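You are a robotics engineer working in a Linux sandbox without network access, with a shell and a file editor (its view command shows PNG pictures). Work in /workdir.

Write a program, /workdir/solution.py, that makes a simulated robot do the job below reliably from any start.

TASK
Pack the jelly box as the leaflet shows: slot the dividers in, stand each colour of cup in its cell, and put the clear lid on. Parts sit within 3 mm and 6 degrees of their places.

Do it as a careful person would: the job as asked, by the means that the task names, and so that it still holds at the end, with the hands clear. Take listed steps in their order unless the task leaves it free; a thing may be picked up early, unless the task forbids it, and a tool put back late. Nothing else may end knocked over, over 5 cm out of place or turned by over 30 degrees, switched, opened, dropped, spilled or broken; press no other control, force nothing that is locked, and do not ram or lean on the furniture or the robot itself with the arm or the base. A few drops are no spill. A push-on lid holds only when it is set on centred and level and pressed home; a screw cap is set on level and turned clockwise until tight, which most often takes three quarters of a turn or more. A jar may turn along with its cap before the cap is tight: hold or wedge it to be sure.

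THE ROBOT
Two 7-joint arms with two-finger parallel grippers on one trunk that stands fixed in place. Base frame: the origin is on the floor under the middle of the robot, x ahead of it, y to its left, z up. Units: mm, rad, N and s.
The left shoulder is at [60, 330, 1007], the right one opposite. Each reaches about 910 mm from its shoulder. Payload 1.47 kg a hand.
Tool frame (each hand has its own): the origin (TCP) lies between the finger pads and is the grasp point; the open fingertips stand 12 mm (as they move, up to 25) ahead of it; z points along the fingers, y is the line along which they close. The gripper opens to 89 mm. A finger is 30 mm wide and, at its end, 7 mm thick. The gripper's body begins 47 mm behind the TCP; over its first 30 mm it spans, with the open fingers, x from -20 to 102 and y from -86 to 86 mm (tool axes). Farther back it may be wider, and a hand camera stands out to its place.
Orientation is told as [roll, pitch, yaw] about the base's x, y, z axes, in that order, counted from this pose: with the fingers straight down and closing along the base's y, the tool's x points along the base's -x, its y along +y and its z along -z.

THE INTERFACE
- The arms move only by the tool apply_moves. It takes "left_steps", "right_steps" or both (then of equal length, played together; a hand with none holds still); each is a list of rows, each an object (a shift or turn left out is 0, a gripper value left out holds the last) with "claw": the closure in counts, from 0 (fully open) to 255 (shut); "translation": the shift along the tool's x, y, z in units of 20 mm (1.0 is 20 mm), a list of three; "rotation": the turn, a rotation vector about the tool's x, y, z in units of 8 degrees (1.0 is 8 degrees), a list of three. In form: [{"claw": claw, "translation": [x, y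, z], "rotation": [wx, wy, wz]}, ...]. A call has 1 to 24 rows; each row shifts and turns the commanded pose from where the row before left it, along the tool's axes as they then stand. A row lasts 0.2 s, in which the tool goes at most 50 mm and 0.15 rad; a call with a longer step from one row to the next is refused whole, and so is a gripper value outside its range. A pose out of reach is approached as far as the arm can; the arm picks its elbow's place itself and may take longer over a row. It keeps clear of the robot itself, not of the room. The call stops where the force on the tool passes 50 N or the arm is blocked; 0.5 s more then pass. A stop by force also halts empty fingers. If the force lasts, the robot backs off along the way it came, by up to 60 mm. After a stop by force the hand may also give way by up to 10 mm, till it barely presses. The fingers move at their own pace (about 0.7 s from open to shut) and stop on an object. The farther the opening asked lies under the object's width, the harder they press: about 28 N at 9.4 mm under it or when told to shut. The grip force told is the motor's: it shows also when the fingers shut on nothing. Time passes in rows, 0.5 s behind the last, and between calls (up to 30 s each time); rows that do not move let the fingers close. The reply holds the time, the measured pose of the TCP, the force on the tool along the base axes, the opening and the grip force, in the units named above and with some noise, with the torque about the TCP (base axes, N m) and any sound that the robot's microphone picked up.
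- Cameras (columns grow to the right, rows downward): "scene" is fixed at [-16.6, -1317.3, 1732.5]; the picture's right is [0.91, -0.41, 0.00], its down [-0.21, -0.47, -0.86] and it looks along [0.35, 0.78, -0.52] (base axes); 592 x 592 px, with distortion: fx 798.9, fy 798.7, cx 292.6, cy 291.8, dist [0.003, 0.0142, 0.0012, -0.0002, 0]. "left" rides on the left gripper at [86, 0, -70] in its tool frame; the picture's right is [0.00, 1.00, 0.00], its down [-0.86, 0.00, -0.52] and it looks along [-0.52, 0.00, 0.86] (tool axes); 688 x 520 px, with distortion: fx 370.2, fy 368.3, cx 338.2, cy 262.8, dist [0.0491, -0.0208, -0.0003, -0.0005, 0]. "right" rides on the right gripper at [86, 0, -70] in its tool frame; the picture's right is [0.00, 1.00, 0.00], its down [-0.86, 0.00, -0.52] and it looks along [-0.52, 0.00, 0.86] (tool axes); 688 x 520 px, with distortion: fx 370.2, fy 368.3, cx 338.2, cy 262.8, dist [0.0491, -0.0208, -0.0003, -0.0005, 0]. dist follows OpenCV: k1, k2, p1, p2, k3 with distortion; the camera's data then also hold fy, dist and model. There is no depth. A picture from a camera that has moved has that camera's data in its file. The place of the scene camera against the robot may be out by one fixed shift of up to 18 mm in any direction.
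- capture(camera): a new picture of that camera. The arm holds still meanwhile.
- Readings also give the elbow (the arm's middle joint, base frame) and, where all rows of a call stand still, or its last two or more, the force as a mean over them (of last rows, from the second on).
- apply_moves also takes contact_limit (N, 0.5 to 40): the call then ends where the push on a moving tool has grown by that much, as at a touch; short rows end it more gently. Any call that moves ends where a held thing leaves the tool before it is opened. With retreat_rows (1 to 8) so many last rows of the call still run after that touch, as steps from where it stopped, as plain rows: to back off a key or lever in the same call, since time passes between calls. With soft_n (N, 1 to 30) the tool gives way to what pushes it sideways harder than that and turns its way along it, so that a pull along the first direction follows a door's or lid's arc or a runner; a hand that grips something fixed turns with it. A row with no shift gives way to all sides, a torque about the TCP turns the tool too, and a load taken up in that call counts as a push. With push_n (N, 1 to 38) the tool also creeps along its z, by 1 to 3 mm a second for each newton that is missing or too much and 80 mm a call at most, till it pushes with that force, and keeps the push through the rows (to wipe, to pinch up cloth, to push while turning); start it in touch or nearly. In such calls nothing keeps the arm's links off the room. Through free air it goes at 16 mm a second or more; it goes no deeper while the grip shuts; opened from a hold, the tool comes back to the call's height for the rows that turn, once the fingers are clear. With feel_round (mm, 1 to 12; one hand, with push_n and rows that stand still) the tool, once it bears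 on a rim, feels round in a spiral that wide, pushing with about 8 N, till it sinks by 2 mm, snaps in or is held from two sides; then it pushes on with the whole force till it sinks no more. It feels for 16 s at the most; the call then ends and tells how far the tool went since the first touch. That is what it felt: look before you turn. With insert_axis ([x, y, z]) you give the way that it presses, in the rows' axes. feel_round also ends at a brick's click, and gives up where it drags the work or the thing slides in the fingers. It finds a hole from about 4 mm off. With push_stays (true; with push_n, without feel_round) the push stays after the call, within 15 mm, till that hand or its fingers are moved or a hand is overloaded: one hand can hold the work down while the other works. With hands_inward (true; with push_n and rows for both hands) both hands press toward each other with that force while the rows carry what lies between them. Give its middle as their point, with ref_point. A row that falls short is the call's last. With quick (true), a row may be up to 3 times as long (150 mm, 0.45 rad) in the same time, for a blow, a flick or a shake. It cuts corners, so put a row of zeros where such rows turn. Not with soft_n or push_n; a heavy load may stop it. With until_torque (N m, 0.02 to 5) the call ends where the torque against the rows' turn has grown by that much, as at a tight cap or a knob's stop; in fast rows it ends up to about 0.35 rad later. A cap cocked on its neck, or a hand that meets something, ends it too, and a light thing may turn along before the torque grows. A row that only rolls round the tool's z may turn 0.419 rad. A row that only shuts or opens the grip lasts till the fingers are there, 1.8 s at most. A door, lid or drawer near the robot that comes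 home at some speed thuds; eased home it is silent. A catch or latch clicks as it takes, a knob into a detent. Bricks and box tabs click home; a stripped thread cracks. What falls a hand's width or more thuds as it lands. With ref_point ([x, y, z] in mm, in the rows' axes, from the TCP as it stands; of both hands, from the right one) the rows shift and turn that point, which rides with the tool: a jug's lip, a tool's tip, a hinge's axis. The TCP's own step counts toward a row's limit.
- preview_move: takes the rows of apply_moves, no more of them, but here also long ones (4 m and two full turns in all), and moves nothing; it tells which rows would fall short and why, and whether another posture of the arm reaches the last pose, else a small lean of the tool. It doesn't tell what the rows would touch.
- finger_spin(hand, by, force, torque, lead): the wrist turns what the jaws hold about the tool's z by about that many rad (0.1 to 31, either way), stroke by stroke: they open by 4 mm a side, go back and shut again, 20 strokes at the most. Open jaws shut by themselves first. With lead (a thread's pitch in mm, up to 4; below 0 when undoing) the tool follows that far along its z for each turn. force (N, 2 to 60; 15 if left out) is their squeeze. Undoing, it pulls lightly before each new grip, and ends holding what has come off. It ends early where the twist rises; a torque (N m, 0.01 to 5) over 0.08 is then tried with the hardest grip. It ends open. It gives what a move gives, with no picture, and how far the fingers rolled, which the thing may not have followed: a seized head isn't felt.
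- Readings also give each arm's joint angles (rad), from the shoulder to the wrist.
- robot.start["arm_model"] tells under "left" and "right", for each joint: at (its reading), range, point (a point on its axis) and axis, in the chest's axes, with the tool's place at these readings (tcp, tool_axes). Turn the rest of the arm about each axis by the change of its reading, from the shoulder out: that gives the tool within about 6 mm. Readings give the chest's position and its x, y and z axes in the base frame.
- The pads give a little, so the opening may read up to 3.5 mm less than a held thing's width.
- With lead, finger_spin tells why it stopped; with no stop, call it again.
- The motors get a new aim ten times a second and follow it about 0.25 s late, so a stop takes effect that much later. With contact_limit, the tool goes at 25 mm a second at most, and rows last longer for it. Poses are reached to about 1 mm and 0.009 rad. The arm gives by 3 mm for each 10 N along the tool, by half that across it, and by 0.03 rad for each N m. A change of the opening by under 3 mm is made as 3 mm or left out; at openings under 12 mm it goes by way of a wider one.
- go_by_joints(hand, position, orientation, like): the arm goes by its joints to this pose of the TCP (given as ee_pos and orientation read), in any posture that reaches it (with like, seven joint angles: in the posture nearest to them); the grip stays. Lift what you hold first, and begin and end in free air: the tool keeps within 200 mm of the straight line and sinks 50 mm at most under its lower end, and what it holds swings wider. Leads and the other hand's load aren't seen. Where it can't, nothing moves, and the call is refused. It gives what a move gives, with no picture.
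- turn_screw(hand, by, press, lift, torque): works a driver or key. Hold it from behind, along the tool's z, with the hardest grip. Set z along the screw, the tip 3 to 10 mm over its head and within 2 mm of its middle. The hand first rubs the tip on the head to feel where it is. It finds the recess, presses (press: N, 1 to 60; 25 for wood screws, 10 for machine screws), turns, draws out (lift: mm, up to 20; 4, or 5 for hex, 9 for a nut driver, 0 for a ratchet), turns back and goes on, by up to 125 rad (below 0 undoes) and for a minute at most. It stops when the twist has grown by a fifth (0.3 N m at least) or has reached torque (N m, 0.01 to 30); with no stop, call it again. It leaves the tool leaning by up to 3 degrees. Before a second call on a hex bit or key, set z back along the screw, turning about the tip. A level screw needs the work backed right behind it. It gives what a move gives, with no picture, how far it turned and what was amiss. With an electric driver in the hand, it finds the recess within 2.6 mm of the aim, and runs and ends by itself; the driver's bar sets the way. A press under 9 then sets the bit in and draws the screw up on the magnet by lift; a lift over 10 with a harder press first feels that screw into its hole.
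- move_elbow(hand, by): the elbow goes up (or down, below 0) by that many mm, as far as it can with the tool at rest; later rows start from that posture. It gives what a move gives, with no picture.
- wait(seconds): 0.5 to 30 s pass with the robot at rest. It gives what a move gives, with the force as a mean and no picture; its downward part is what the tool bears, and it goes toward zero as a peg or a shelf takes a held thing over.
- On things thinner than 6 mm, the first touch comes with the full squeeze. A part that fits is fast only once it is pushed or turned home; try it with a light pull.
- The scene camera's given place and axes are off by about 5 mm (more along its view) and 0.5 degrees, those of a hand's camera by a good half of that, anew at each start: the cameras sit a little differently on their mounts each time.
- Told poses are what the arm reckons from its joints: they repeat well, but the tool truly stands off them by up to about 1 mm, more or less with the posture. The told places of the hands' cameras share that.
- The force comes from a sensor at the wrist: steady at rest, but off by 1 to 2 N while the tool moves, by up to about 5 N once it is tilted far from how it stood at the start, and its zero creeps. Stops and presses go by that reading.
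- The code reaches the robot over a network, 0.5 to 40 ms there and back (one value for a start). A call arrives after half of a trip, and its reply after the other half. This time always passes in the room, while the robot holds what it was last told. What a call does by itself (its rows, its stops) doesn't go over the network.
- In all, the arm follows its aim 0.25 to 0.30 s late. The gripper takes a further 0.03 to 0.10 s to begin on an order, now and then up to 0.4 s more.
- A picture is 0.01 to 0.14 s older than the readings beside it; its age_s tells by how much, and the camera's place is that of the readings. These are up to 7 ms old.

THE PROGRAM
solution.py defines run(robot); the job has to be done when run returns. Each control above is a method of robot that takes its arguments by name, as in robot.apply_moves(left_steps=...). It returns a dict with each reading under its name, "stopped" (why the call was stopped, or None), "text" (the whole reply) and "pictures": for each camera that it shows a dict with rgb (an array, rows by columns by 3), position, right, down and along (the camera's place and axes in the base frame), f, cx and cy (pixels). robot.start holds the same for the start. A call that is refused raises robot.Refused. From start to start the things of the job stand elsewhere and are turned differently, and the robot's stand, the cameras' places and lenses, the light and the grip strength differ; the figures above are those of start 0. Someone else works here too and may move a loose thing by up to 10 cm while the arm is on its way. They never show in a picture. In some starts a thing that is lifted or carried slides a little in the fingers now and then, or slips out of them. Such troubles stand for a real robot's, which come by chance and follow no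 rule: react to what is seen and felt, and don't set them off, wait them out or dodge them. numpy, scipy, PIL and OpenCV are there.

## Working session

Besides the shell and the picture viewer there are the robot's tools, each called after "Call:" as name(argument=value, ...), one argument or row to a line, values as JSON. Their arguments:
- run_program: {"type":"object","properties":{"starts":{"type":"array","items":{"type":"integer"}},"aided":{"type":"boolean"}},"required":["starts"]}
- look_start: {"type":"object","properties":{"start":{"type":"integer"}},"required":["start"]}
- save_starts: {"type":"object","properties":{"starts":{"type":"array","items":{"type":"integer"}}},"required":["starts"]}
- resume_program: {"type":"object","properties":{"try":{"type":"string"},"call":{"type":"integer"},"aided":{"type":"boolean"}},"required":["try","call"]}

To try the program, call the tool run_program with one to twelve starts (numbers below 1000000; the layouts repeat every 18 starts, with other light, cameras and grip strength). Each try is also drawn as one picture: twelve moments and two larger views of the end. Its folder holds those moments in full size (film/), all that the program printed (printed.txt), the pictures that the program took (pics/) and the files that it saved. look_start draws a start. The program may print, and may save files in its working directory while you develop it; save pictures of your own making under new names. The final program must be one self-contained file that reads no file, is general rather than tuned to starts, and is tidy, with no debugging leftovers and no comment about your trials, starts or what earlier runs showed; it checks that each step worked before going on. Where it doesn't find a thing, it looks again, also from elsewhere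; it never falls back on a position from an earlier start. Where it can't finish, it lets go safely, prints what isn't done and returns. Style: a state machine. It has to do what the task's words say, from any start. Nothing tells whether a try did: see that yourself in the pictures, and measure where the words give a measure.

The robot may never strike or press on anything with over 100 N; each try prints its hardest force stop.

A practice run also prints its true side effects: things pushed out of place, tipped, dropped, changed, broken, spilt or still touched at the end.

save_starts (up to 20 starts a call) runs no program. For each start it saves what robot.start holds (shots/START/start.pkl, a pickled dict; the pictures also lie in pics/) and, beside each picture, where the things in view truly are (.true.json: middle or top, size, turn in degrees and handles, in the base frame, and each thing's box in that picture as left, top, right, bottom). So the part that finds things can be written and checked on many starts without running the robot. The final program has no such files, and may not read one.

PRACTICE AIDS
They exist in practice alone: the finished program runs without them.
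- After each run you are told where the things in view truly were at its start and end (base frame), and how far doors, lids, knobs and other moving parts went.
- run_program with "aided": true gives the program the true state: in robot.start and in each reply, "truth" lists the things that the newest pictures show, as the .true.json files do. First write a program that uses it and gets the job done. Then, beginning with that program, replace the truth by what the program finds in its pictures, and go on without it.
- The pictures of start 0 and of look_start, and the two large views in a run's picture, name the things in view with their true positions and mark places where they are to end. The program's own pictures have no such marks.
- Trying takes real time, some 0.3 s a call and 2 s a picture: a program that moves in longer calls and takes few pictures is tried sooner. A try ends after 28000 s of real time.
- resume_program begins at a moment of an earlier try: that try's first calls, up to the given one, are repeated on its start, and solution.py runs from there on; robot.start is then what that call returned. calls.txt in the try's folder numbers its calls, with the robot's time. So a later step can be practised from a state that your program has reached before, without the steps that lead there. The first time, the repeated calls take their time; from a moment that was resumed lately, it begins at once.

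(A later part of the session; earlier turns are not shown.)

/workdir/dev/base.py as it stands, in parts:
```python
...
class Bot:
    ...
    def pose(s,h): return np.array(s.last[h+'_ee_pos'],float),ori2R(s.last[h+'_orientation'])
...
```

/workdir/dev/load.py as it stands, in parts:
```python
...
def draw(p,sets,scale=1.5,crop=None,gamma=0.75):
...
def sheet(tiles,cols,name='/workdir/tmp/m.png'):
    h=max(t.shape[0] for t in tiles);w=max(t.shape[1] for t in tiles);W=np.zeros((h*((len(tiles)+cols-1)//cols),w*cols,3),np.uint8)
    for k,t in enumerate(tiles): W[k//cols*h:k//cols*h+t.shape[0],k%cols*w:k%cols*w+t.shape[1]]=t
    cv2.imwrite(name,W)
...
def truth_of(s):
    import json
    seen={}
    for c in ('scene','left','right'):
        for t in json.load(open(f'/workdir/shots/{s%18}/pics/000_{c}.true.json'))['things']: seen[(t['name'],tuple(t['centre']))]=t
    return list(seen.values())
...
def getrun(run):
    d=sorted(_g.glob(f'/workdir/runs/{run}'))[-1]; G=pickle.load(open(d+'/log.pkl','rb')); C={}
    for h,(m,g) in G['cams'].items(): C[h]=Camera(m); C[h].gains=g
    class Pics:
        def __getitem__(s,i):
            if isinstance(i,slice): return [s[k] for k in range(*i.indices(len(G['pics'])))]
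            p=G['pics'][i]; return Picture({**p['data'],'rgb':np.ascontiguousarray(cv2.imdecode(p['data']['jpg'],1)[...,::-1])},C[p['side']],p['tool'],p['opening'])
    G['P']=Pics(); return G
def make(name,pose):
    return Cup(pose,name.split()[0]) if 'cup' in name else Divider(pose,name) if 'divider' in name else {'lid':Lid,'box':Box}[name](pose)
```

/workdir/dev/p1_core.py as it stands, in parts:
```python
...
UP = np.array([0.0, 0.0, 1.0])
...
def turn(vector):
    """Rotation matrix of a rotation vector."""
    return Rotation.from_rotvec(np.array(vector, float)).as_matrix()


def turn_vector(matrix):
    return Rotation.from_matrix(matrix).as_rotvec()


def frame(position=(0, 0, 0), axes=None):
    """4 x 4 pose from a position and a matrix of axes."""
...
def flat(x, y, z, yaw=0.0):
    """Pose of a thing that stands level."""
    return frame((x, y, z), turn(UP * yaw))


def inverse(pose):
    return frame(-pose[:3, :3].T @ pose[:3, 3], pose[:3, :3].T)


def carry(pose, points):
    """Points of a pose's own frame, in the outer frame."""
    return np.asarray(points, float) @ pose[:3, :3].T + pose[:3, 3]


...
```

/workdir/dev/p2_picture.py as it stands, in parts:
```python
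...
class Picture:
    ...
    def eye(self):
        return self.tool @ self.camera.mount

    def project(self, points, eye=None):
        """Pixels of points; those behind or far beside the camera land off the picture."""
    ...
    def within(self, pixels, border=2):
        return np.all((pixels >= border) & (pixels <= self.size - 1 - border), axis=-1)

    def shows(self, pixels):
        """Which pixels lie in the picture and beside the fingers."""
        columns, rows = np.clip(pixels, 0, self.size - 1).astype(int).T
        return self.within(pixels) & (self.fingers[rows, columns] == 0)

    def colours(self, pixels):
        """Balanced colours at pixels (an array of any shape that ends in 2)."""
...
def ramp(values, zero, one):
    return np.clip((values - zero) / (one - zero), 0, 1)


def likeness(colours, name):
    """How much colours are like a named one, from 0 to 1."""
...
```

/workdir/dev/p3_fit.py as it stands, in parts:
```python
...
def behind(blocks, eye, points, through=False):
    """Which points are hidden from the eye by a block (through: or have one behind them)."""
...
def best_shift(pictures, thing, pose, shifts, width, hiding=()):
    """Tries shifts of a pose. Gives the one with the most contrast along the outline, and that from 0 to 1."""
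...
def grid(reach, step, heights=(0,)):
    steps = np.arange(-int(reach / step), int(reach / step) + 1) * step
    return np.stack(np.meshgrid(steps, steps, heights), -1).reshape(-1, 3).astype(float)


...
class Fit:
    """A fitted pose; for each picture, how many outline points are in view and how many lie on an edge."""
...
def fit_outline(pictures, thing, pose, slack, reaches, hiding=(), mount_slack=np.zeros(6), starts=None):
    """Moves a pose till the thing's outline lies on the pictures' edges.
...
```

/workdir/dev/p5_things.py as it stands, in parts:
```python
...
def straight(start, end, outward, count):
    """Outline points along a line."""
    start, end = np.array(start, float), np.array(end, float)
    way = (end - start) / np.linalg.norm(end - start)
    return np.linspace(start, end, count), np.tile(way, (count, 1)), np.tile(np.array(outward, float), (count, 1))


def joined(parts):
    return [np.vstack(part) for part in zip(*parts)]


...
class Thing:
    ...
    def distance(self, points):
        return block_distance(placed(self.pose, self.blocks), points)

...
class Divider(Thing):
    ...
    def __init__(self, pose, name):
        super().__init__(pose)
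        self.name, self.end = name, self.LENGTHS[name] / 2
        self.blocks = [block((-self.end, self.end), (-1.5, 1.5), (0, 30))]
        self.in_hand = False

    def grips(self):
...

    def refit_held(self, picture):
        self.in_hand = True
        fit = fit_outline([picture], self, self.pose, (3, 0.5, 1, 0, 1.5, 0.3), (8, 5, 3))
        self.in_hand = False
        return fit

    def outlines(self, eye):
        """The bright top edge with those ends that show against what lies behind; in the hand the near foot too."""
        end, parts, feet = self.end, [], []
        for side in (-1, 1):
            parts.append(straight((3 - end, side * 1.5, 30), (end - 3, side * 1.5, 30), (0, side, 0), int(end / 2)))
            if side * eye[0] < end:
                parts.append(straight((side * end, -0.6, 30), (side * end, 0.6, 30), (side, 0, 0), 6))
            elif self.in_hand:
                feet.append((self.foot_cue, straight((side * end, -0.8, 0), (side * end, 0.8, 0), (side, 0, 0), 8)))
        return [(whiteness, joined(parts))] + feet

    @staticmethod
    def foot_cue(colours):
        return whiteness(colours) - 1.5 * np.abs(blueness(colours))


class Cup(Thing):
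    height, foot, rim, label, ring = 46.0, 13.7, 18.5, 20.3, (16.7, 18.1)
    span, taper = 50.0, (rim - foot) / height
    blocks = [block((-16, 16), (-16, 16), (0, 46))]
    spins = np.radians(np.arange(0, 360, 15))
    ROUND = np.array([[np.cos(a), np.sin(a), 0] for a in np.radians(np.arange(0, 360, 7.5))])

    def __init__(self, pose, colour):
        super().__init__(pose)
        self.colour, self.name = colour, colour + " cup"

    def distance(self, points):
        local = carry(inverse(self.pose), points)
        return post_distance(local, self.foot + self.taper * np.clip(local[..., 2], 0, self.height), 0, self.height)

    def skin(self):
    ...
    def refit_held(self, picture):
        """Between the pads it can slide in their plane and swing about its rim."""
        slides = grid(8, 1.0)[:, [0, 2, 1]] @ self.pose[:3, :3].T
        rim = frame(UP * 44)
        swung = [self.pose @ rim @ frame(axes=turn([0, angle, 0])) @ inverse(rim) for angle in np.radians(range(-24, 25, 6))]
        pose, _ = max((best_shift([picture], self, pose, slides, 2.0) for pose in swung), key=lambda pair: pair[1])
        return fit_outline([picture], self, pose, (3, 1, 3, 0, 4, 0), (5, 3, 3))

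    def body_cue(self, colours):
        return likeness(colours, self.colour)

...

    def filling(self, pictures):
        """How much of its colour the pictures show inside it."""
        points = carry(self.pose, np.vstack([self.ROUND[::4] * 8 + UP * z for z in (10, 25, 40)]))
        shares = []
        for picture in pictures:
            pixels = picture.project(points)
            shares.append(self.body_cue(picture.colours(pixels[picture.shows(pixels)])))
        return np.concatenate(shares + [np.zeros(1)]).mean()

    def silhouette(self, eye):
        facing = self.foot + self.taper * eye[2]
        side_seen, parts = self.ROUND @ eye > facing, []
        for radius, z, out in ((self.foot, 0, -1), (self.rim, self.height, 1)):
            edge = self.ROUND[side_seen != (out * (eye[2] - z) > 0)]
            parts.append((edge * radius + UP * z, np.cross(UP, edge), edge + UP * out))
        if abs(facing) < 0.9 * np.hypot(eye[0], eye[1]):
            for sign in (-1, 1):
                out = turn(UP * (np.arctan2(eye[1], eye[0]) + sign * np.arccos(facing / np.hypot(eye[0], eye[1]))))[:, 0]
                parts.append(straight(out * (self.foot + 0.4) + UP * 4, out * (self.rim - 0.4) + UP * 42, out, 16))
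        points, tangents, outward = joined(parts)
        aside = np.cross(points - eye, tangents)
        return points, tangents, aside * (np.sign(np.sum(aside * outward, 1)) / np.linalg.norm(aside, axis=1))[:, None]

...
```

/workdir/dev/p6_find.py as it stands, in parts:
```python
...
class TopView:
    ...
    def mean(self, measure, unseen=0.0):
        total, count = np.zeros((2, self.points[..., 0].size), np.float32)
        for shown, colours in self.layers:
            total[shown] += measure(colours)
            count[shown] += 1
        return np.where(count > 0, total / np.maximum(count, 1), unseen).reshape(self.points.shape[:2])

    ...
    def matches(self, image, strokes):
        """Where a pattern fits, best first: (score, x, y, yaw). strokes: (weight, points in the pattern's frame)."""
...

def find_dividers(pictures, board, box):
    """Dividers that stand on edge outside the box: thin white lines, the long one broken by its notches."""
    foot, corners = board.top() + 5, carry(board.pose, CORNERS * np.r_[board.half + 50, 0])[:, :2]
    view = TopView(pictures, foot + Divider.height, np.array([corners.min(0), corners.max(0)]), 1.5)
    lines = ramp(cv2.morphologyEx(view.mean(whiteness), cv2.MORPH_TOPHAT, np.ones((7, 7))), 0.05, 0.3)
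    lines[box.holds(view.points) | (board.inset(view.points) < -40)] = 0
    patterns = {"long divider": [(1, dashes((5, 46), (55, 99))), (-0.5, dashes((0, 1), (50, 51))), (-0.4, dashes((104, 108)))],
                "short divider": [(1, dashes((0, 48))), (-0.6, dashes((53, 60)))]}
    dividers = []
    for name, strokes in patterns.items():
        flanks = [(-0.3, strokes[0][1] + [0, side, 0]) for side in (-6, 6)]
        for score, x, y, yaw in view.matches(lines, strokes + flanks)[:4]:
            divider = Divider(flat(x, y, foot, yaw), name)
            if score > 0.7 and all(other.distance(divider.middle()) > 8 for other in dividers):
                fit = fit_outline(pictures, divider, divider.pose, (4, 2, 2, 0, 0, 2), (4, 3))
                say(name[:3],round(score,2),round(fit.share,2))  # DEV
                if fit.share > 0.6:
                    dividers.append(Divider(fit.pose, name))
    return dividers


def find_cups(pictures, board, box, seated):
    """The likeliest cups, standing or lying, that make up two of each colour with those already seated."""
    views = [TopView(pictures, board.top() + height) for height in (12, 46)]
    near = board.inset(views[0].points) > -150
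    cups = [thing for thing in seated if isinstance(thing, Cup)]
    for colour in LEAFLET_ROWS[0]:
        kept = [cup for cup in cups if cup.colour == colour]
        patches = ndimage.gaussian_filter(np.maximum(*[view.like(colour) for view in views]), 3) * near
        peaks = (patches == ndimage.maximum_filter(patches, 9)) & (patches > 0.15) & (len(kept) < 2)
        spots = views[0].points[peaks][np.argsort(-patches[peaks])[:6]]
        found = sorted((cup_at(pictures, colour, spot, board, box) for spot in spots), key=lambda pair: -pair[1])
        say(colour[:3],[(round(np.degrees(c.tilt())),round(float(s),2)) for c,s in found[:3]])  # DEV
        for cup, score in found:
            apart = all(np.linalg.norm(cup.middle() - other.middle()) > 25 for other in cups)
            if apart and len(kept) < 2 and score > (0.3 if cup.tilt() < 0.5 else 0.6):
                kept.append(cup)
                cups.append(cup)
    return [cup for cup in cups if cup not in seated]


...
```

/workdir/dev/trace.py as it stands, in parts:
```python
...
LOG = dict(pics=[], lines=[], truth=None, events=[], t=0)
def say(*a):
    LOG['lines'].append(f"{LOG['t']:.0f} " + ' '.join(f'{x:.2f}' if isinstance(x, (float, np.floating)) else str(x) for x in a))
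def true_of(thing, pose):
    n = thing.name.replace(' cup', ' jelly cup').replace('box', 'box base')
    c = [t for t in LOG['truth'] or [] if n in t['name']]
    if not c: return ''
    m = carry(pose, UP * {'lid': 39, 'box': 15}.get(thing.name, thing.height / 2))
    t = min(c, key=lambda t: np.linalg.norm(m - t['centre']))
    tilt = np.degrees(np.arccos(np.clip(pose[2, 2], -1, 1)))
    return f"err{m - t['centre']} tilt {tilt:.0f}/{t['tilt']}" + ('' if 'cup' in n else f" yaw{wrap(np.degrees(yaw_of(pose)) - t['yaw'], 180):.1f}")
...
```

View /workdir/tmp/m.png

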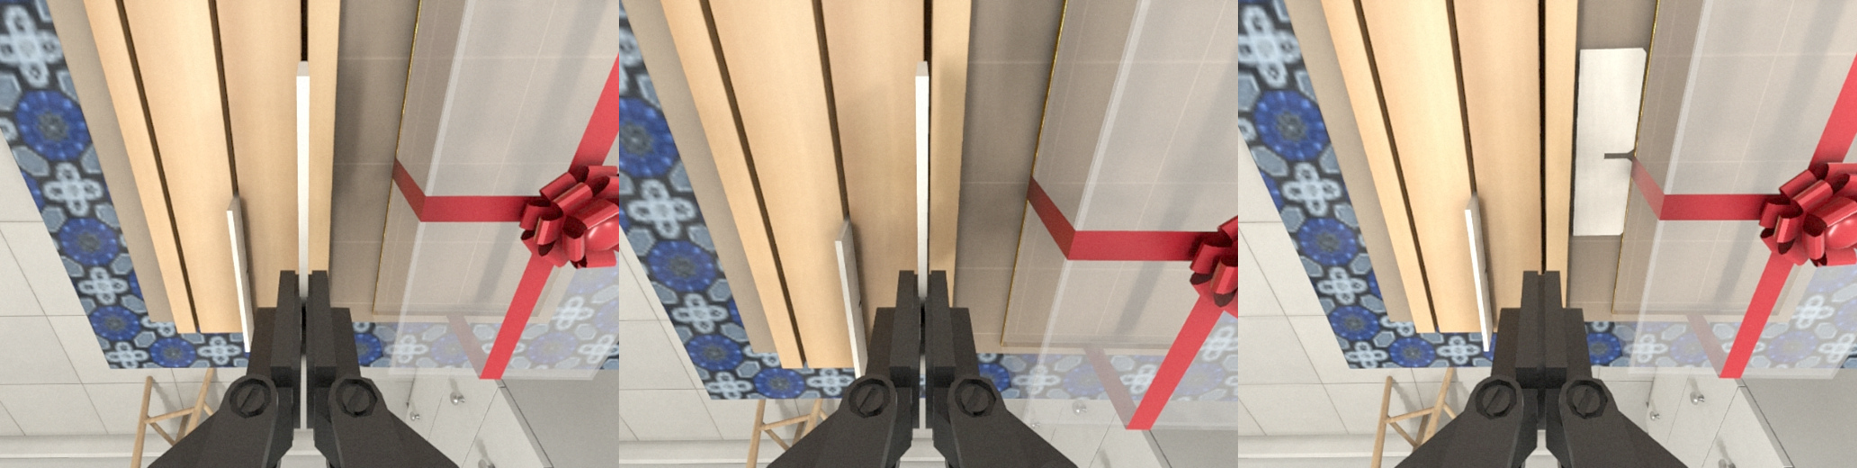

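```bash
cd /workdir && cat > tmp/a1.py <<'E'
exec(open('/workdir/dev/load.py').read())
G=getrun('007_start0')
P=G['P'][0:24]
T=[t for t in truth_of(0) if 'orange' in t['name']]; print([t['centre'] for t in T])
tiles=[]
for t in T:
  c=np.array(t['centre'],float); cup=Cup(flat(*c[:2],769),'orange'); row=[]
  for p in P[::2]:
    u=p.project(c[None])
    if p.shows(u)[0] and p.within(u,30)[0]:
        u=u[0].astype(int); im=(p.rgb[u[1]-30:u[1]+30,u[0]-30:u[0]+30]*p.camera.gains)
        a=cv2.resize(im.clip(0,255).astype(np.uint8)[...,::-1],None,fx=3.5,fy=3.5)
        b=cv2.resize((likeness(im,'orange')*255).astype(np.uint8),None,fx=3.5,fy=3.5)
        row.append(np.vstack([a,np.dstack([b]*3)])); print(round(cup.filling([p]),2),round(best_shift([p],cup,cup.pose,grid(3,1.5),2.5)[1],2),p.colours(p.project(carry(cup.pose,[[0,8,46],[8,0,46],[0,0,20]]))).round().tolist())
  tiles+=(row+[np.zeros_like(row[0])]*8)[:8]; print()
sheet(tiles,8)
E
python3 tmp/a1.py
```

```text
[[533.0, 72.0, 792.0], [689.0, 257.0, 792.0]]
0.12 0.98 [[252.0, 223.0, 155.0], [261.0, 243.0, 178.0], [251.0, 210.0, 151.0]]
0.09 1.0 [[255.0, 199.0, 106.0], [262.0, 243.0, 170.0], [254.0, 205.0, 119.0]]
0.38 0.45 [[255.0, 239.0, 167.0], [262.0, 249.0, 186.0], [147.0, 77.0, 29.0]]
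0.03 0.99 [[253.0, 253.0, 225.0], [253.0, 250.0, 202.0], [253.0, 253.0, 215.0]]
0.04 1.0 [[237.0, 182.0, 111.0], [242.0, 195.0, 125.0], [251.0, 232.0, 189.0]]
0.42 0.64 [[248.0, 236.0, 169.0], [251.0, 235.0, 161.0], [146.0, 72.0, 27.0]]

0.57 0.62 [[262.0, 254.0, 216.0], [261.0, 248.0, 190.0], [195.0, 100.0, 35.0]]
0.44 0.77 [[259.0, 243.0, 186.0], [259.0, 229.0, 152.0], [183.0, 91.0, 33.0]]
0.57 0.7 [[251.0, 208.0, 128.0], [261.0, 250.0, 188.0], [175.0, 87.0, 28.0]]
0.23 0.98 [[242.0, 193.0, 124.0], [253.0, 228.0, 168.0], [246.0, 174.0, 94.0]]
0.47 0.98 [[217.0, 175.0, 114.0], [233.0, 206.0, 154.0], [148.0, 85.0, 40.0]]
0.42 0.97 [[242.0, 219.0, 170.0], [252.0, 234.0, 182.0], [131.0, 67.0, 27.0]]
0.12 0.9 [[252.0, 253.0, 230.0], [254.0, 253.0, 225.0], [251.0, 248.0, 229.0]]
0.47 0.6 [[251.0, 253.0, 210.0], [253.0, 254.0, 224.0], [168.0, 84.0, 29.0]]
```

View /workdir/tmp/m.png

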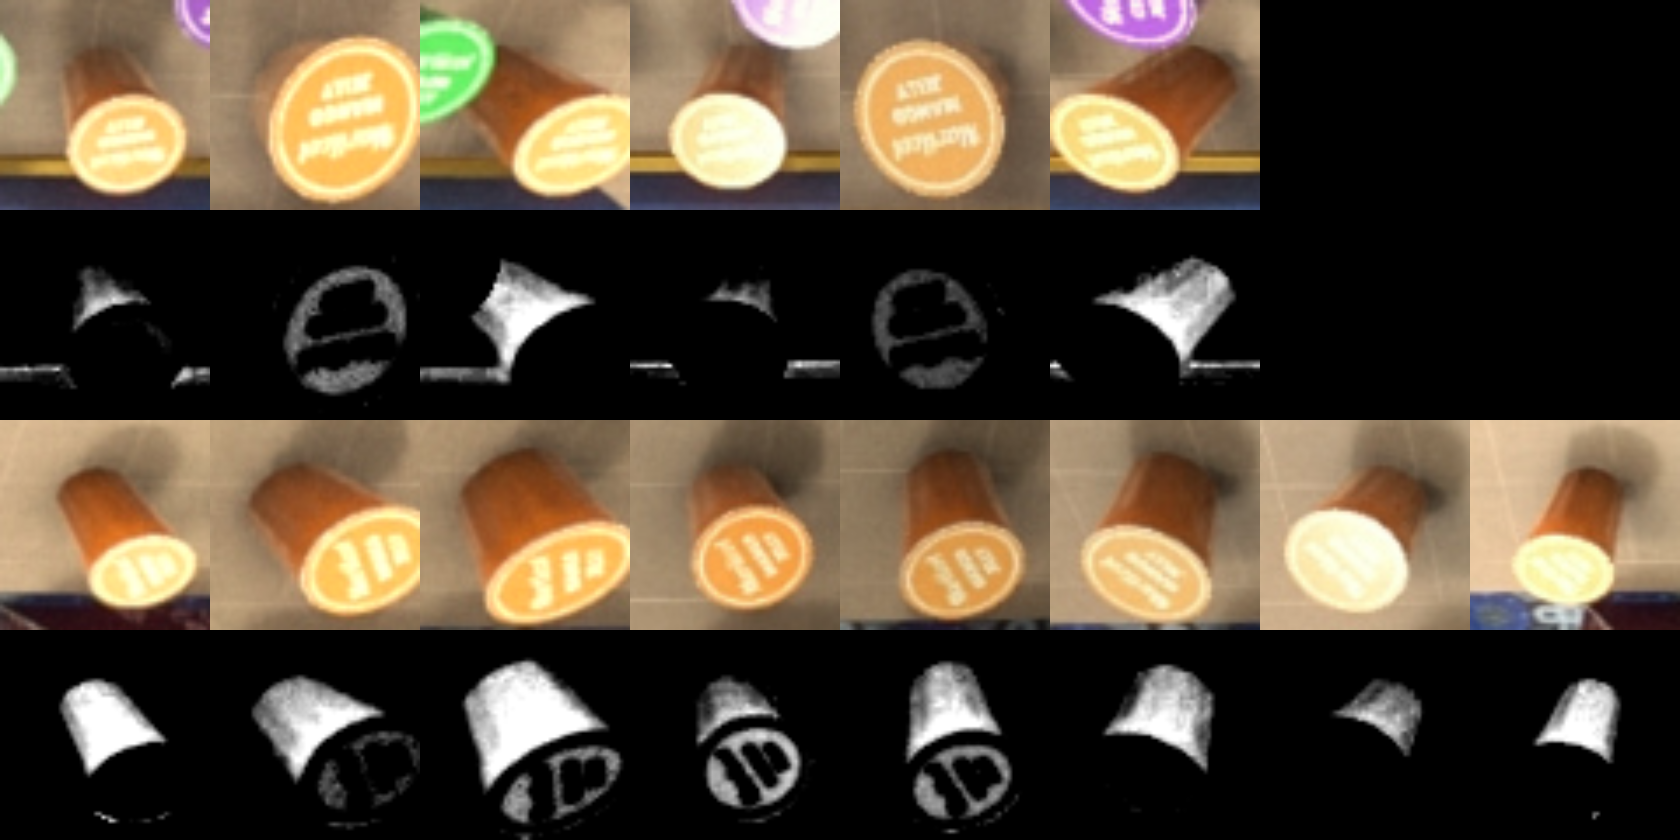

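```bash
cd /workdir && ls tmp/*.py | head -50; python3 - <<'E'
import re
def sub(path, old, new):
    s=open(path).read(); assert s.count(old)==1,(path,old[:50],s.count(old)); open(path,'w').write(s.replace(old,new))
P='/workdir/dev/p5_things.py'
s=open(P).read()
a=s.index('    def filling(self, pictures):'); b=s.index('    def silhouette(self, eye):')
s=s[:a]+'''    def filling(self, pictures):
        """How much of its colour the pictures show on the side that faces them."""
        outward = np.tile(self.ROUND[::2], (3, 1))
        heights = np.repeat([[8], [18], [28]], len(outward) // 3, axis=0)
        points = carry(self.pose, outward * (self.foot + self.taper * heights) + UP * heights)
        shares = [np.zeros(1)]
        for picture in pictures:
            sight, pixels = picture.eye[:3, 3] - points, picture.project(points)
            facing = np.sum(sight @ self.pose[:3, :3] * outward, 1) > 0.45 * np.linalg.norm(sight, axis=1)
            shares.append(self.body_cue(picture.colours(pixels[facing & picture.shows(pixels)])))
        return np.concatenate(shares).mean()

'''+s[b:]
open(P,'w').write(s)
P='/workdir/dev/p6_find.py'
s=open(P).read()
a=s.index('    dividers = []\n    for name, strokes in patterns.items():'); b=s.index('def find_cups(')
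s=s[:a]+'''    dividers = []
    for name, strokes in patterns.items():
        flanks = [(-0.3, strokes[0][1] + [0, side, 0]) for side in (-6, 6)]
        found = []
        for score, x, y, yaw in view.matches(lines, strokes + flanks)[:wanted.count(name) + 3]:
            divider = Divider(flat(x, y, foot, yaw), name)
            fit = fit_outline(pictures, divider, divider.pose, (4, 2, 2, 0, 0, 2), (4, 3))
            found.append((score * fit.share, Divider(fit.pose, name)))
        found.sort(key=lambda pair: -pair[0])
        say(name[:3], [round(float(s), 2) for s, _ in found])  # DEV
        for score, divider in found[:wanted.count(name)]:
            if score > 0.6:
                dividers.append(divider)
                lines[divider.distance(view.points - UP) < 3] = 0
    return dividers


'''+s[b:]
s=s.replace('def find_dividers(pictures, board, box):','def find_dividers(pictures, board, box, wanted):')
open(P,'w').write(s)
E
cat tmp/t_find.py 2>/dev/null | head -40
```

```text
tmp/a.py
tmp/a1.py
tmp/b.py
tmp/e1.py
tmp/e2.py
tmp/e3.py
tmp/lf.py
```

```bash
cd /workdir && python3 - <<'E'
def sub(path, old, new):
    s=open(path).read(); assert s.count(old)==1,(path,old[:50],s.count(old)); open(path,'w').write(s.replace(old,new))
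def between(path, a, b, new):
    s=open(path).read(); i=s.index(a); j=s.index(b,i); open(path,'w').write(s[:i]+new+s[j:])
P='/workdir/dev/p5_things.py'
between(P,'    def refit_held(self, picture):\n        self.in_hand = True','class Cup(Thing):','''    def refit_held(self, picture):
        """Seen edge-on it is a strip. Where the strip stops, and where its top ends, tell its slide and its tip."""
        eye = carry(inverse(self.pose), picture.eye[:3, 3])
        side = np.sign(eye[0])
        along = np.arange(self.end - 25, self.end + 35, 0.1)
        lanes = [picture.project(carry(self.pose, np.outer(along, [side, 0, 0]) + [0, y, 30])) for y in (-0.5, 0.5, -2.7, 2.7)]
        left, right, *beside = np.log(picture.colours(np.array(lanes)) + 12)
        middle = (left + right) / 2
        strip = ramp(np.min([np.linalg.norm(middle - lane, axis=1) for lane in beside], axis=0), 0.04, 0.2)
        stop = ndimage.correlate1d(strip, np.r_[np.ones(30), np.zeros(7), -np.ones(30)] / 30)
        edge = np.tanh(np.linalg.norm(ndimage.gaussian_filter1d(middle, 2, axis=0, order=1), axis=1) / 0.03)
        slides, tips = np.reshape(np.meshgrid(np.arange(-12, 12, 0.1), np.radians(np.arange(-12, 12.1, 0.5))), (2, -1))
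        pivot = carry(inverse(self.pose), picture.tool[:3, 3])

        def corner(height):
            x, z = side * self.end - pivot[0], height - pivot[2]
            x, z = (pivot[0] + slides + x * np.cos(tips) + z * np.sin(tips), pivot[2] + z * np.cos(tips) - x * np.sin(tips))
            return side * (eye[0] + (x - eye[0]) * (eye[2] - 30) / (eye[2] - z))

        top, foot = corner(30), corner(0)
        last = np.maximum(top, foot)
        found = np.interp(last, along, stop + 0.5 * edge)
        best = np.argmax(found + 0.4 * np.interp(top, along, edge) - 0.3 * (slides / 12) ** 2 - 1.2 * np.abs(tips))
        pose = self.pose @ frame(pivot + [slides[best], 0, 0], turn([0, tips[best], 0])) @ frame(-pivot)
        return Fit(pose, [30], [30 * (found[best] > 0.7)])

    def outlines(self, eye):
        """The bright top edge, with those ends that show against what lies behind."""
        end, parts = self.end, []
        for side in (-1, 1):
            parts.append(straight((3 - end, side * 1.5, 30), (end - 3, side * 1.5, 30), (0, side, 0), int(end / 2)))
            if side * eye[0] < end:
                parts.append(straight((side * end, -0.6, 30), (side * end, 0.6, 30), (side, 0, 0), 6))
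        return [(whiteness, joined(parts))]


''')
sub(P,"        self.in_hand = False\n","")
E
cat > tmp/a1.py <<'E'
exec(open('/workdir/dev/load.py').read())
G=getrun('007_start0')
tiles=[]
for e in G['events']:
    if e['kind']=='held':
        p=G['P'][e['n']-1]; d=make(e['name'],e['before'])
        LOG['truth']=G['pics'][e['n']-1]['truth']
        f=d.refit_held(p); D=inverse(d.pose)@f.pose
        print(e['n']-1,f.share,D[:3,3],np.degrees(turn_vector(D[:3,:3])),true_of(d,f.pose))
        pts=carry(f.pose,[[d.end,0,0],[d.end,0,30],[-d.end,0,0],[-d.end,0,30]])
        tiles.append(draw(p,[(pts,(0,0,255))],scale=3,crop=(315,30,365,150)))
sheet(tiles,10)
E
python3 tmp/a1.py
```

```text
41 1.0 [2.9 0.  0. ] [0. 0. 0.] err[ 0.5  4.  -0.2] tilt 0/0 yaw-0.0
42 1.0 [ 1.4  0.  -0. ] [0. 0. 0.] err[1.  3.7 0.2] tilt 0/0 yaw-0.1
43 1.0 [1.4 0.  0. ] [0. 0. 0.] err[ 1.2  2.7 -0. ] tilt 0/0 yaw-0.0
49 1.0 [7.1 0.  0. ] [0. 0. 0.] err[ 7.9 -0.4  0.7] tilt 0/1 yaw0.2
50 1.0 [ 2.2  0.  -2.1] [-0.  6. -0.] err[ 4.   0.1 -2.8] tilt 6/0 yaw-0.5
51 1.0 [ 2.8  0.  -1.8] [0. 5. 0.] err[ 4.8 -0.2 -1.4] tilt 5/1 yaw0.0
52 1.0 [ 3.2 -0.  -1.6] [0.  4.5 0. ] err[ 5.1 -0.6 -2.2] tilt 4/1 yaw-0.6
80 1.0 [2.  0.  0.2] [-0.  -0.5 -0. ] err[ 0.5 -0.1 -0. ] tilt 1/1 yaw0.0
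81 1.0 [3.4 0.  0.2] [-0.  -0.5  0. ] err[1.2 0.2 0.3] tilt 0/1 yaw-0.5
82 1.0 [3.4 0.  0.2] [ 0.  -0.5  0. ] err[ 1.2 -0.2 -0.3] tilt 0/1 yaw-0.4
83 1.0 [3.7 0.  0.4] [ 0. -1.  0.] err[-0.   0.2  0.1] tilt 1/1 yaw0.1
84 1.0 [3.4 0.  0.2] [-0.  -0.5 -0. ] err[ 1.  -0.3 -0.6] tilt 0/1 yaw0.2
85 1.0 [3.4 0.  0.2] [ 0.  -0.5 -0. ] err[ 0.8 -0.4 -0.9] tilt 1/2 yaw0.0
86 1.0 [3.6 0.  0.4] [ 0. -1.  0.] err[ 0.5  0.3 -0.4] tilt 1/2 yaw0.5
87 1.0 [3.7 0.  0.4] [ 0. -1.  0.] err[ 1.4  0.3 -1. ] tilt 1/1 yaw-0.5
88 1.0 [3.7 0.  0.4] [-0. -1.  0.] err[ 1.3  0.1 -0.5] tilt 1/2 yaw-0.5
89 0.0 [3.5 0.  0.2] [ 0.  -0.5 -0. ] err[ 1.  -1.2 -0.6] tilt 1/2 yaw0.1
90 0.0 [ 3.4 -0.   0.2] [ 0.  -0.5  0. ] err[ 0.8 -0.5 -0.9] tilt 1/2 yaw0.3
119 1.0 [-0.3 -0.  -1.6] [-0.  4. -0.] err[ 1.5 -0.5 -0.7] tilt 4/1 yaw-0.3
120 1.0 [ 0.9 -0.  -1. ] [-0.   2.5 -0. ] err[ 1.9 -0.  -0.2] tilt 2/1 yaw-0.3
```

View /workdir/tmp/m.png

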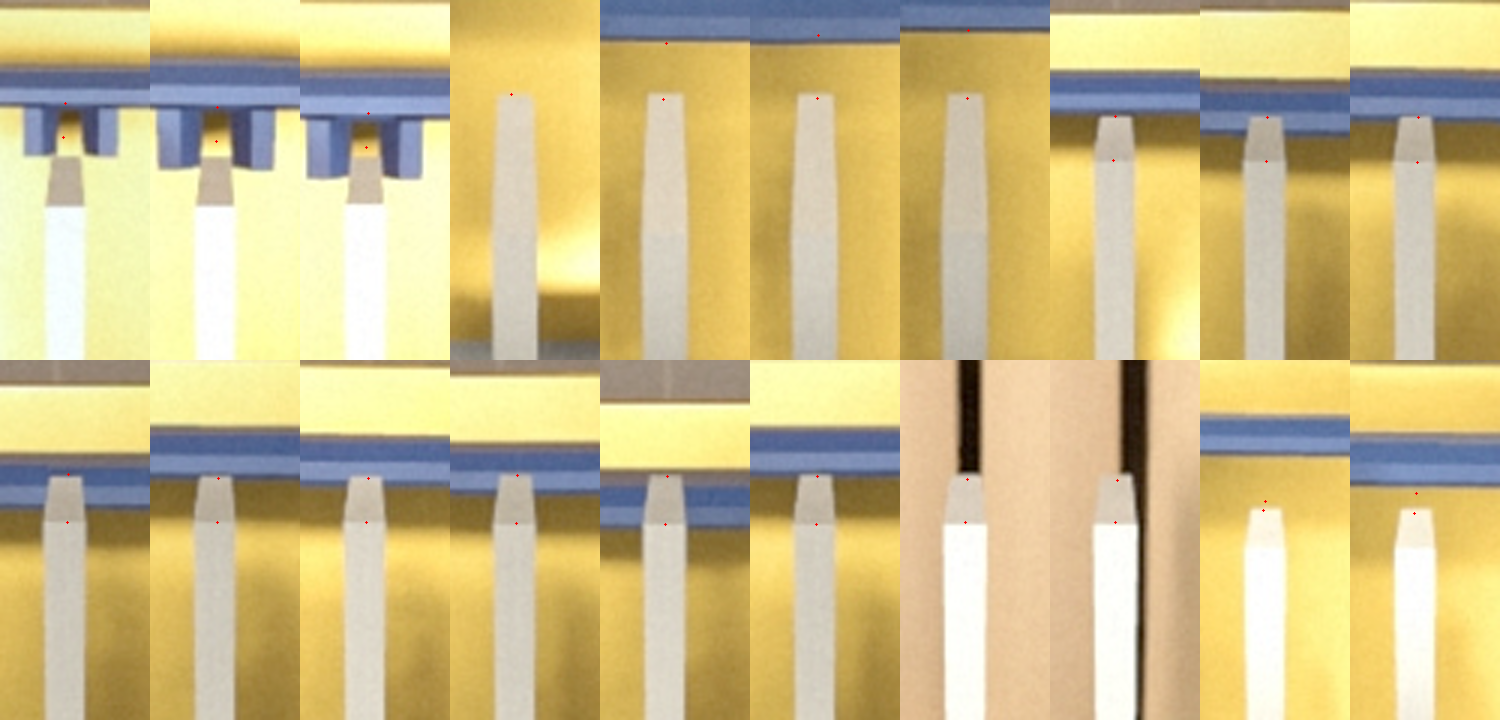

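```bash
cd /workdir && cat > tmp/a2.py <<'E'
exec(open('/workdir/dev/load.py').read())
import inspect
G=getrun('007_start0')
src=open('/workdir/dev/p5_things.py').read(); a=src.index('    def refit_held(self, picture):\n        """Seen'); b=src.index('        return Fit(pose, [30]')
import textwrap; exec(textwrap.dedent(src[a:b])+'    return locals()\n')
for e in G['events']:
    if e['kind']=='held' and e['n']-1 in (50,120):
        p=G['P'][e['n']-1]; d=make(e['name'],e['before']); L=refit_held(d,p)
        np.set_printoptions(precision=2)
        print(L['eye'],L['top'][L['best']],L['foot'][L['best']]); print(np.c_[L['along'],L['strip'],L['stop'],L['edge']][200:420:8].T)
E
python3 tmp/a2.py
```

```text
[71.68 -0.46 94.44] 56.346846040948414 58.85758647733725
[[44.5  45.3  46.1  46.9  47.7  48.5  49.3  50.1  50.9  51.7  52.5  53.3  54.1  54.9  55.7  56.5  57.3  58.1  58.9  59.7  60.5  61.3  62.1  62.9  63.7  64.5  65.3  66.1 ]
 [ 1.    1.    1.    1.    1.    1.    1.    1.    1.    1.    1.    1.    1.    1.    1.    1.    0.98  0.93  0.36  0.03  0.    0.    0.    0.03  0.    0.    0.    0.  ]
 [ 0.    0.    0.    0.    0.    0.    0.    0.    0.    0.    0.    0.    0.03  0.04  0.13  0.38  0.62  0.84  0.94  0.77  0.53  0.28  0.05  0.01  0.01  0.01  0.01  0.01]
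 [ 0.04  0.15  0.18  0.06  0.1   0.05  0.14  0.09  0.01  0.03  0.    0.04  0.01  0.04  0.05  1.    0.22  0.09  1.    0.61  0.08  0.94  0.3   1.    0.34  0.02  0.    0.  ]]
[ 59.54  -0.46 107.74] 51.983375821094995 53.107102905563174
[[44.5  45.3  46.1  46.9  47.7  48.5  49.3  50.1  50.9  51.7  52.5  53.3  54.1  54.9  55.7  56.5  57.3  58.1  58.9  59.7  60.5  61.3  62.1  62.9  63.7  64.5  65.3  66.1 ]
 [ 1.    1.    1.    1.    1.    1.    1.    1.    1.    1.    0.93  0.18  0.01  0.    0.    0.    0.    0.    0.    0.    0.16  0.07  0.11  0.15  0.08  0.24  0.25  0.24]
 [ 0.    0.    0.    0.    0.    0.    0.03  0.22  0.48  0.75  0.94  0.9   0.69  0.42  0.15  0.02 -0.04 -0.09 -0.11 -0.16 -0.13 -0.1  -0.11 -0.07 -0.07 -0.1  -0.04 -0.03]
 [ 0.07  0.04  0.04  0.01  0.02  0.01  0.05  0.71  0.02  0.43  1.    1.    0.79  0.97  0.99  1.    0.25  0.3   0.82  1.    0.78  0.45  0.11  0.14  0.11  0.01  0.    0.  ]]
```

```bash
cd /workdir && cat >> tmp/a2.py <<'E'
        np.set_printoptions(precision=0)
        for k in range(300,350,7): print(round(L['along'][k],1),[l[k] for l in L['lanes']][2:],[np.exp(x[k])-12 for x in (L['left'],L['right'],*L['beside'])])
E
python3 tmp/a2.py | grep array
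```

```text
54.5 [array([352.,  76.]), array([319.,  76.])] [array([218., 198., 163.], dtype=float32), array([221., 198., 162.], dtype=float32), array([230., 179.,  67.], dtype=float32), array([210., 163.,  59.], dtype=float32)]
55.2 [array([353.,  71.]), array([318.,  71.])] [array([219., 196., 165.], dtype=float32), array([221., 198., 160.], dtype=float32), array([236., 185.,  70.], dtype=float32), array([215., 165.,  60.], dtype=float32)]
55.9 [array([353.,  66.]), array([318.,  66.])] [array([220., 198., 164.], dtype=float32), array([220., 196., 156.], dtype=float32), array([232., 181.,  68.], dtype=float32), array([212., 164.,  61.], dtype=float32)]
56.6 [array([353.,  61.]), array([318.,  61.])] [array([211., 176., 112.], dtype=float32), array([209., 175., 108.], dtype=float32), array([230., 177.,  67.], dtype=float32), array([191., 147.,  54.], dtype=float32)]
57.3 [array([353.,  56.]), array([318.,  56.])] [array([201., 156.,  57.], dtype=float32), array([198., 154.,  57.], dtype=float32), array([228., 177.,  68.], dtype=float32), array([180., 137.,  49.], dtype=float32)]
58.0 [array([353.,  51.]), array([318.,  50.])] [array([201., 155.,  57.], dtype=float32), array([197., 152.,  56.], dtype=float32), array([225., 176.,  66.], dtype=float32), array([178., 137.,  50.], dtype=float32)]
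58.7 [array([353.,  45.]), array([318.,  45.])] [array([194., 153.,  67.], dtype=float32), array([194., 153.,  68.], dtype=float32), array([211., 166.,  75.], dtype=float32), array([170., 132.,  59.], dtype=float32)]
59.4 [array([353.,  40.]), array([317.,  40.])] [array([ 86., 101., 133.], dtype=float32), array([ 87., 102., 134.], dtype=float32), array([ 88., 101., 134.], dtype=float32), array([ 81.,  95., 125.], dtype=float32)]
54.5 [array([350.,  65.]), array([321.,  65.])] [array([100., 121., 165.], dtype=float32), array([103., 125., 167.], dtype=float32), array([100., 120., 163.], dtype=float32), array([ 93., 111., 152.], dtype=float32)]
55.2 [array([351.,  61.]), array([321.,  61.])] [array([ 69.,  91., 135.], dtype=float32), array([ 69.,  92., 136.], dtype=float32), array([ 67.,  91., 135.], dtype=float32), array([ 70.,  91., 135.], dtype=float32)]
55.9 [array([351.,  57.]), array([321.,  56.])] [array([103., 106., 125.], dtype=float32), array([104., 106., 125.], dtype=float32), array([114., 111., 121.], dtype=float32), array([104., 105., 124.], dtype=float32)]
56.6 [array([351.,  52.]), array([321.,  52.])] [array([239., 191.,  88.], dtype=float32), array([241., 192.,  89.], dtype=float32), array([241., 192.,  86.], dtype=float32), array([243., 194.,  91.], dtype=float32)]
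57.3 [array([351.,  48.]), array([321.,  47.])] [array([258., 205.,  80.], dtype=float32), array([259., 206.,  80.], dtype=float32), array([258., 203.,  79.], dtype=float32), array([260., 209.,  84.], dtype=float32)]
58.0 [array([351.,  43.]), array([321.,  43.])] [array([263., 213.,  87.], dtype=float32), array([263., 215.,  89.], dtype=float32), array([261., 208.,  84.], dtype=float32), array([262., 214.,  87.], dtype=float32)]
58.7 [array([351.,  38.]), array([321.,  38.])] [array([262., 223.,  96.], dtype=float32), array([262., 224.,  97.], dtype=float32), array([261., 217.,  90.], dtype=float32), array([262., 221.,  94.], dtype=float32)]
59.4 [array([351.,  34.]), array([320.,  33.])] [array([260., 243., 126.], dtype=float32), array([261., 243., 127.], dtype=float32), array([260., 238., 119.], dtype=float32), array([261., 243., 121.], dtype=float32)]
```

```bash
cd /workdir && cat > tmp/ed.py <<'E'
def sub(path, old, new):
    path='/workdir/dev/'+path; s=open(path).read(); assert s.count(old)==1,(path,old[:50],s.count(old)); open(path,'w').write(s.replace(old,new))
def between(path, a, b, new):
    path='/workdir/dev/'+path; s=open(path).read(); assert s.count(a)==1,(path,a,s.count(a)); i=s.index(a); j=s.index(b,i) if b else len(s); open(path,'w').write(s[:i]+new+s[j:])
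E
python3 - <<'E'
exec(open('/workdir/tmp/ed.py').read())
between('p5_things.py','        lanes = [picture.project(carry(self.pose, np.outer','        slides, tips =','''        lanes = [picture.project(carry(self.pose, np.outer(along, [side, 0, 0]) + [0, y, 30])) for y in (-2.5, -0.4, 0.4, 2.5)]
        left, *inner, right = np.log(picture.colours(np.array(lanes)) + 12)
        middle = np.mean(inner, axis=0)
        strip = np.linalg.norm(middle - np.array([left, right, (left + right) / 2]), axis=2).min(0)
        before, after = [ndimage.shift(ndimage.uniform_filter1d(strip, 21), by, order=0) for by in (14, -14)]
        edge = np.linalg.norm(np.roll(middle, 3, 0) - np.roll(middle, -3, 0), axis=1)
        stop = (before - after) / (before + after + 0.1) + 0.6 * np.tanh(edge / (before + 0.1))
''')
between('p5_things.py','        last = np.maximum(top, foot)','        pose = self.pose @ frame(pivot','''        found = np.interp(np.maximum(top, foot), along, stop)
        crease = np.interp(top, along, np.tanh(edge / 0.1)) * (top < foot - 1)
        best = np.argmax(found + 0.25 * crease - 0.3 * (slides / 12) ** 2 - 1.2 * np.abs(tips))
''')
E
python3 tmp/a1.py
```

```text
41 1.0 [2.6 0.  0. ] [0. 0. 0.] err[ 0.5  3.7 -0.2] tilt 0/0 yaw-0.0
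42 1.0 [1.3 0.  0. ] [0. 0. 0.] err[1.  3.6 0.2] tilt 0/0 yaw-0.1
43 1.0 [1. 0. 0.] [0. 0. 0.] err[ 1.2  2.3 -0. ] tilt 0/0 yaw-0.0
49 1.0 [0.1 0.  0. ] [0. 0. 0.] err[ 0.9 -0.4  0.7] tilt 0/1 yaw0.2
50 1.0 [ 0.1  0.  -0. ] [0. 0. 0.] err[ 0.3  0.  -0.6] tilt 0/0 yaw-0.5
51 1.0 [ 0.  0. -0.] [0. 0. 0.] err[ 0.8 -0.2  0.4] tilt 0/1 yaw0.0
52 1.0 [0. 0. 0.] [0. 0. 0.] err[ 0.8 -0.6 -0.6] tilt 0/1 yaw-0.6
80 1.0 [1.8 0.  0. ] [0. 0. 0.] err[ 0.5 -0.1 -0.2] tilt 0/1 yaw0.0
81 1.0 [3.7 0.  0.4] [ 0. -1. -0.] err[1.  0.2 0.5] tilt 1/1 yaw-0.5
82 1.0 [6.2 0.  0. ] [0. 0. 0.] err[-1.8 -0.2 -0.5] tilt 0/1 yaw-0.4
83 1.0 [5.2 0.  0. ] [0. 0. 0.] err[-1.8  0.2 -0.3] tilt 0/1 yaw0.1
84 1.0 [3.5 0.  0.2] [-0.  -0.5 -0. ] err[ 0.9 -0.3 -0.6] tilt 0/1 yaw0.2
85 1.0 [6. 0. 0.] [0. 0. 0.] err[-2.  -0.4 -1.1] tilt 0/2 yaw0.0
86 1.0 [ 4.  -0.   0.6] [ 0.  -1.5 -0. ] err[ 0.3  0.3 -0.2] tilt 2/2 yaw0.5
87 1.0 [4.5 0.  0.8] [ 0. -2.  0.] err[ 0.9  0.3 -0.6] tilt 2/1 yaw-0.5
88 1.0 [3.7 0.  0.4] [-0. -1.  0.] err[ 1.3  0.1 -0.5] tilt 1/2 yaw-0.5
89 1.0 [-0.1  0.   0. ] [0. 0. 0.] err[ 1.  -4.7 -0.8] tilt 1/2 yaw0.1
90 1.0 [-0.  0.  0.] [0. 0. 0.] err[ 0.8 -3.7 -1.1] tilt 1/2 yaw0.3
119 1.0 [-0.5 -0.  -0.4] [-0.  1. -0.] err[ 0.5 -0.5  0.5] tilt 1/1 yaw-0.3
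120 1.0 [ 1.4  0.  -0.6] [-0.   1.5  0. ] err[ 2.2 -0.   0.2] tilt 1/1 yaw-0.3
```

View /workdir/tmp/m.png

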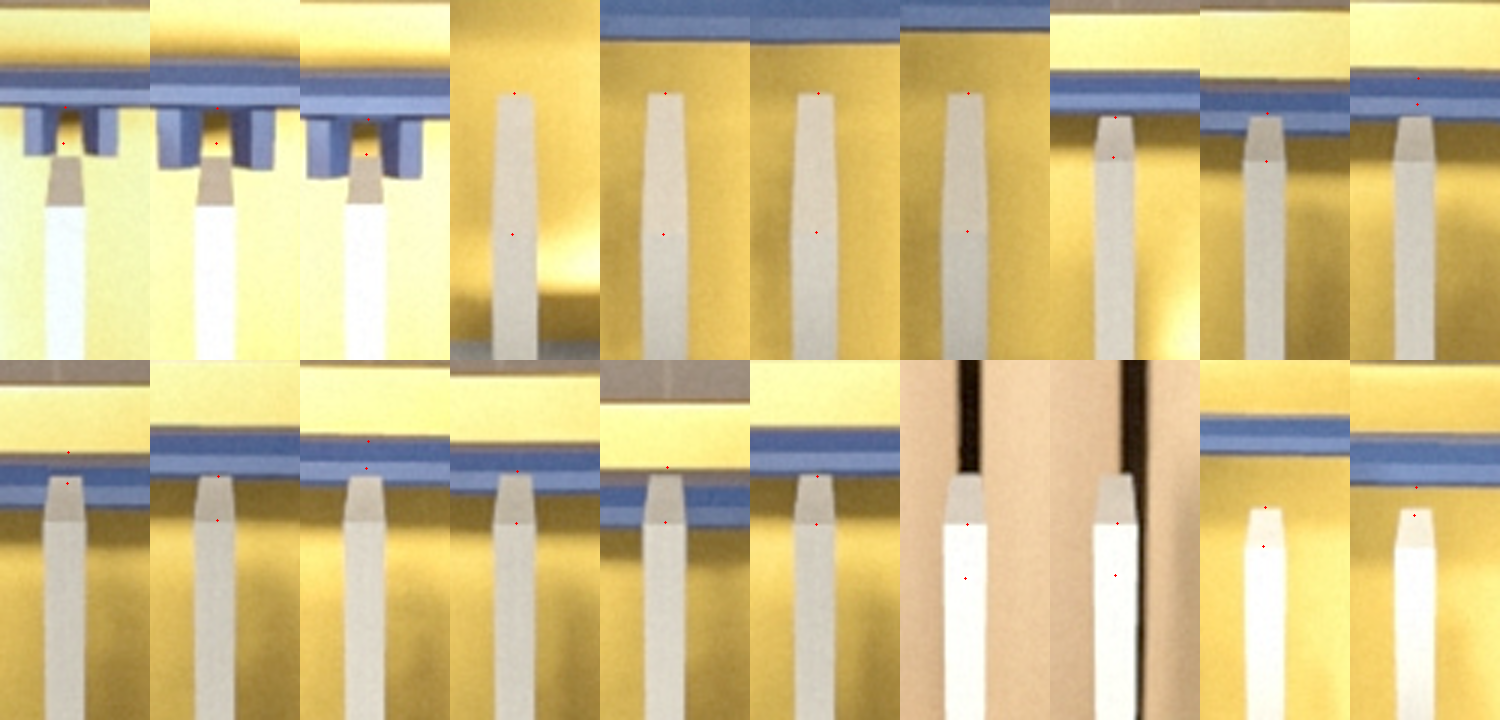

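```bash
cd /workdir && python3 - <<'E'
exec(open('/workdir/tmp/ed.py').read())
between('p5_things.py','        before, after = [ndimage.shift','        slides, tips =','''        before = np.roll(ndimage.minimum_filter1d(strip, 11), 9)
        after = np.roll(ndimage.uniform_filter1d(strip, 11), -9)
        edge = np.linalg.norm(np.roll(middle, 2, 0) - np.roll(middle, -2, 0), axis=1)
        stop = (before - after) / (before + after + 0.15) * (1 + np.minimum(edge / (before + 0.1), 1))
''')
sub('p5_things.py','found[best] > 0.7','found[best] > 0.6')
E
python3 tmp/a1.py
```

```text
41 1.0 [2.8 0.  0. ] [0. 0. 0.] err[ 0.5  3.9 -0.2] tilt 0/0 yaw-0.0
42 1.0 [ 1.4  0.  -0. ] [0. 0. 0.] err[1.  3.7 0.2] tilt 0/0 yaw-0.1
43 1.0 [1.3 0.  0. ] [0. 0. 0.] err[ 1.2  2.6 -0. ] tilt 0/0 yaw-0.0
49 1.0 [0.2 0.  0. ] [0. 0. 0.] err[ 1.  -0.4  0.7] tilt 0/1 yaw0.2
50 1.0 [ 0.1  0.  -0. ] [0. 0. 0.] err[ 0.3  0.  -0.6] tilt 0/0 yaw-0.5
51 1.0 [ 0.  0. -0.] [0. 0. 0.] err[ 0.8 -0.2  0.4] tilt 0/1 yaw0.0
52 1.0 [0. 0. 0.] [0. 0. 0.] err[ 0.8 -0.6 -0.6] tilt 0/1 yaw-0.6
80 1.0 [2.  0.  0.2] [-0.  -0.5 -0. ] err[ 0.5 -0.1 -0. ] tilt 1/1 yaw0.0
81 1.0 [3.5 0.  0.2] [-0.  -0.5  0. ] err[1.1 0.2 0.3] tilt 0/1 yaw-0.5
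82 1.0 [3.5 0.  0.2] [ 0.  -0.5  0. ] err[ 1.1 -0.2 -0.3] tilt 0/1 yaw-0.4
83 1.0 [3.7 0.  0.4] [ 0. -1.  0.] err[-0.   0.2  0.1] tilt 1/1 yaw0.1
84 1.0 [3.5 0.  0.2] [-0.  -0.5 -0. ] err[ 0.9 -0.3 -0.6] tilt 0/1 yaw0.2
85 1.0 [ 3.6 -0.   0.4] [ 0. -1. -0.] err[ 0.7 -0.4 -0.7] tilt 1/2 yaw0.0
86 1.0 [3.9 0.  0.6] [ 0.  -1.5 -0. ] err[ 0.4  0.3 -0.2] tilt 2/2 yaw0.5
87 1.0 [4.4 0.  0.8] [ 0. -2.  0.] err[ 1.   0.3 -0.6] tilt 2/1 yaw-0.5
88 1.0 [3.8 0.  0.4] [-0. -1.  0.] err[ 1.2  0.1 -0.5] tilt 1/2 yaw-0.5
89 1.0 [-0.  0.  0.] [0. 0. 0.] err[ 1.  -4.6 -0.8] tilt 1/2 yaw0.1
90 1.0 [-0.  0.  0.] [0. 0. 0.] err[ 0.8 -3.7 -1.1] tilt 1/2 yaw0.3
119 1.0 [-0.5 -0.  -0.4] [-0.  1. -0.] err[ 0.5 -0.5  0.5] tilt 1/1 yaw-0.3
120 1.0 [-0.1 -0.  -0.4] [-0.  1. -0.] err[ 0.5 -0.   0.4] tilt 1/1 yaw-0.3
```

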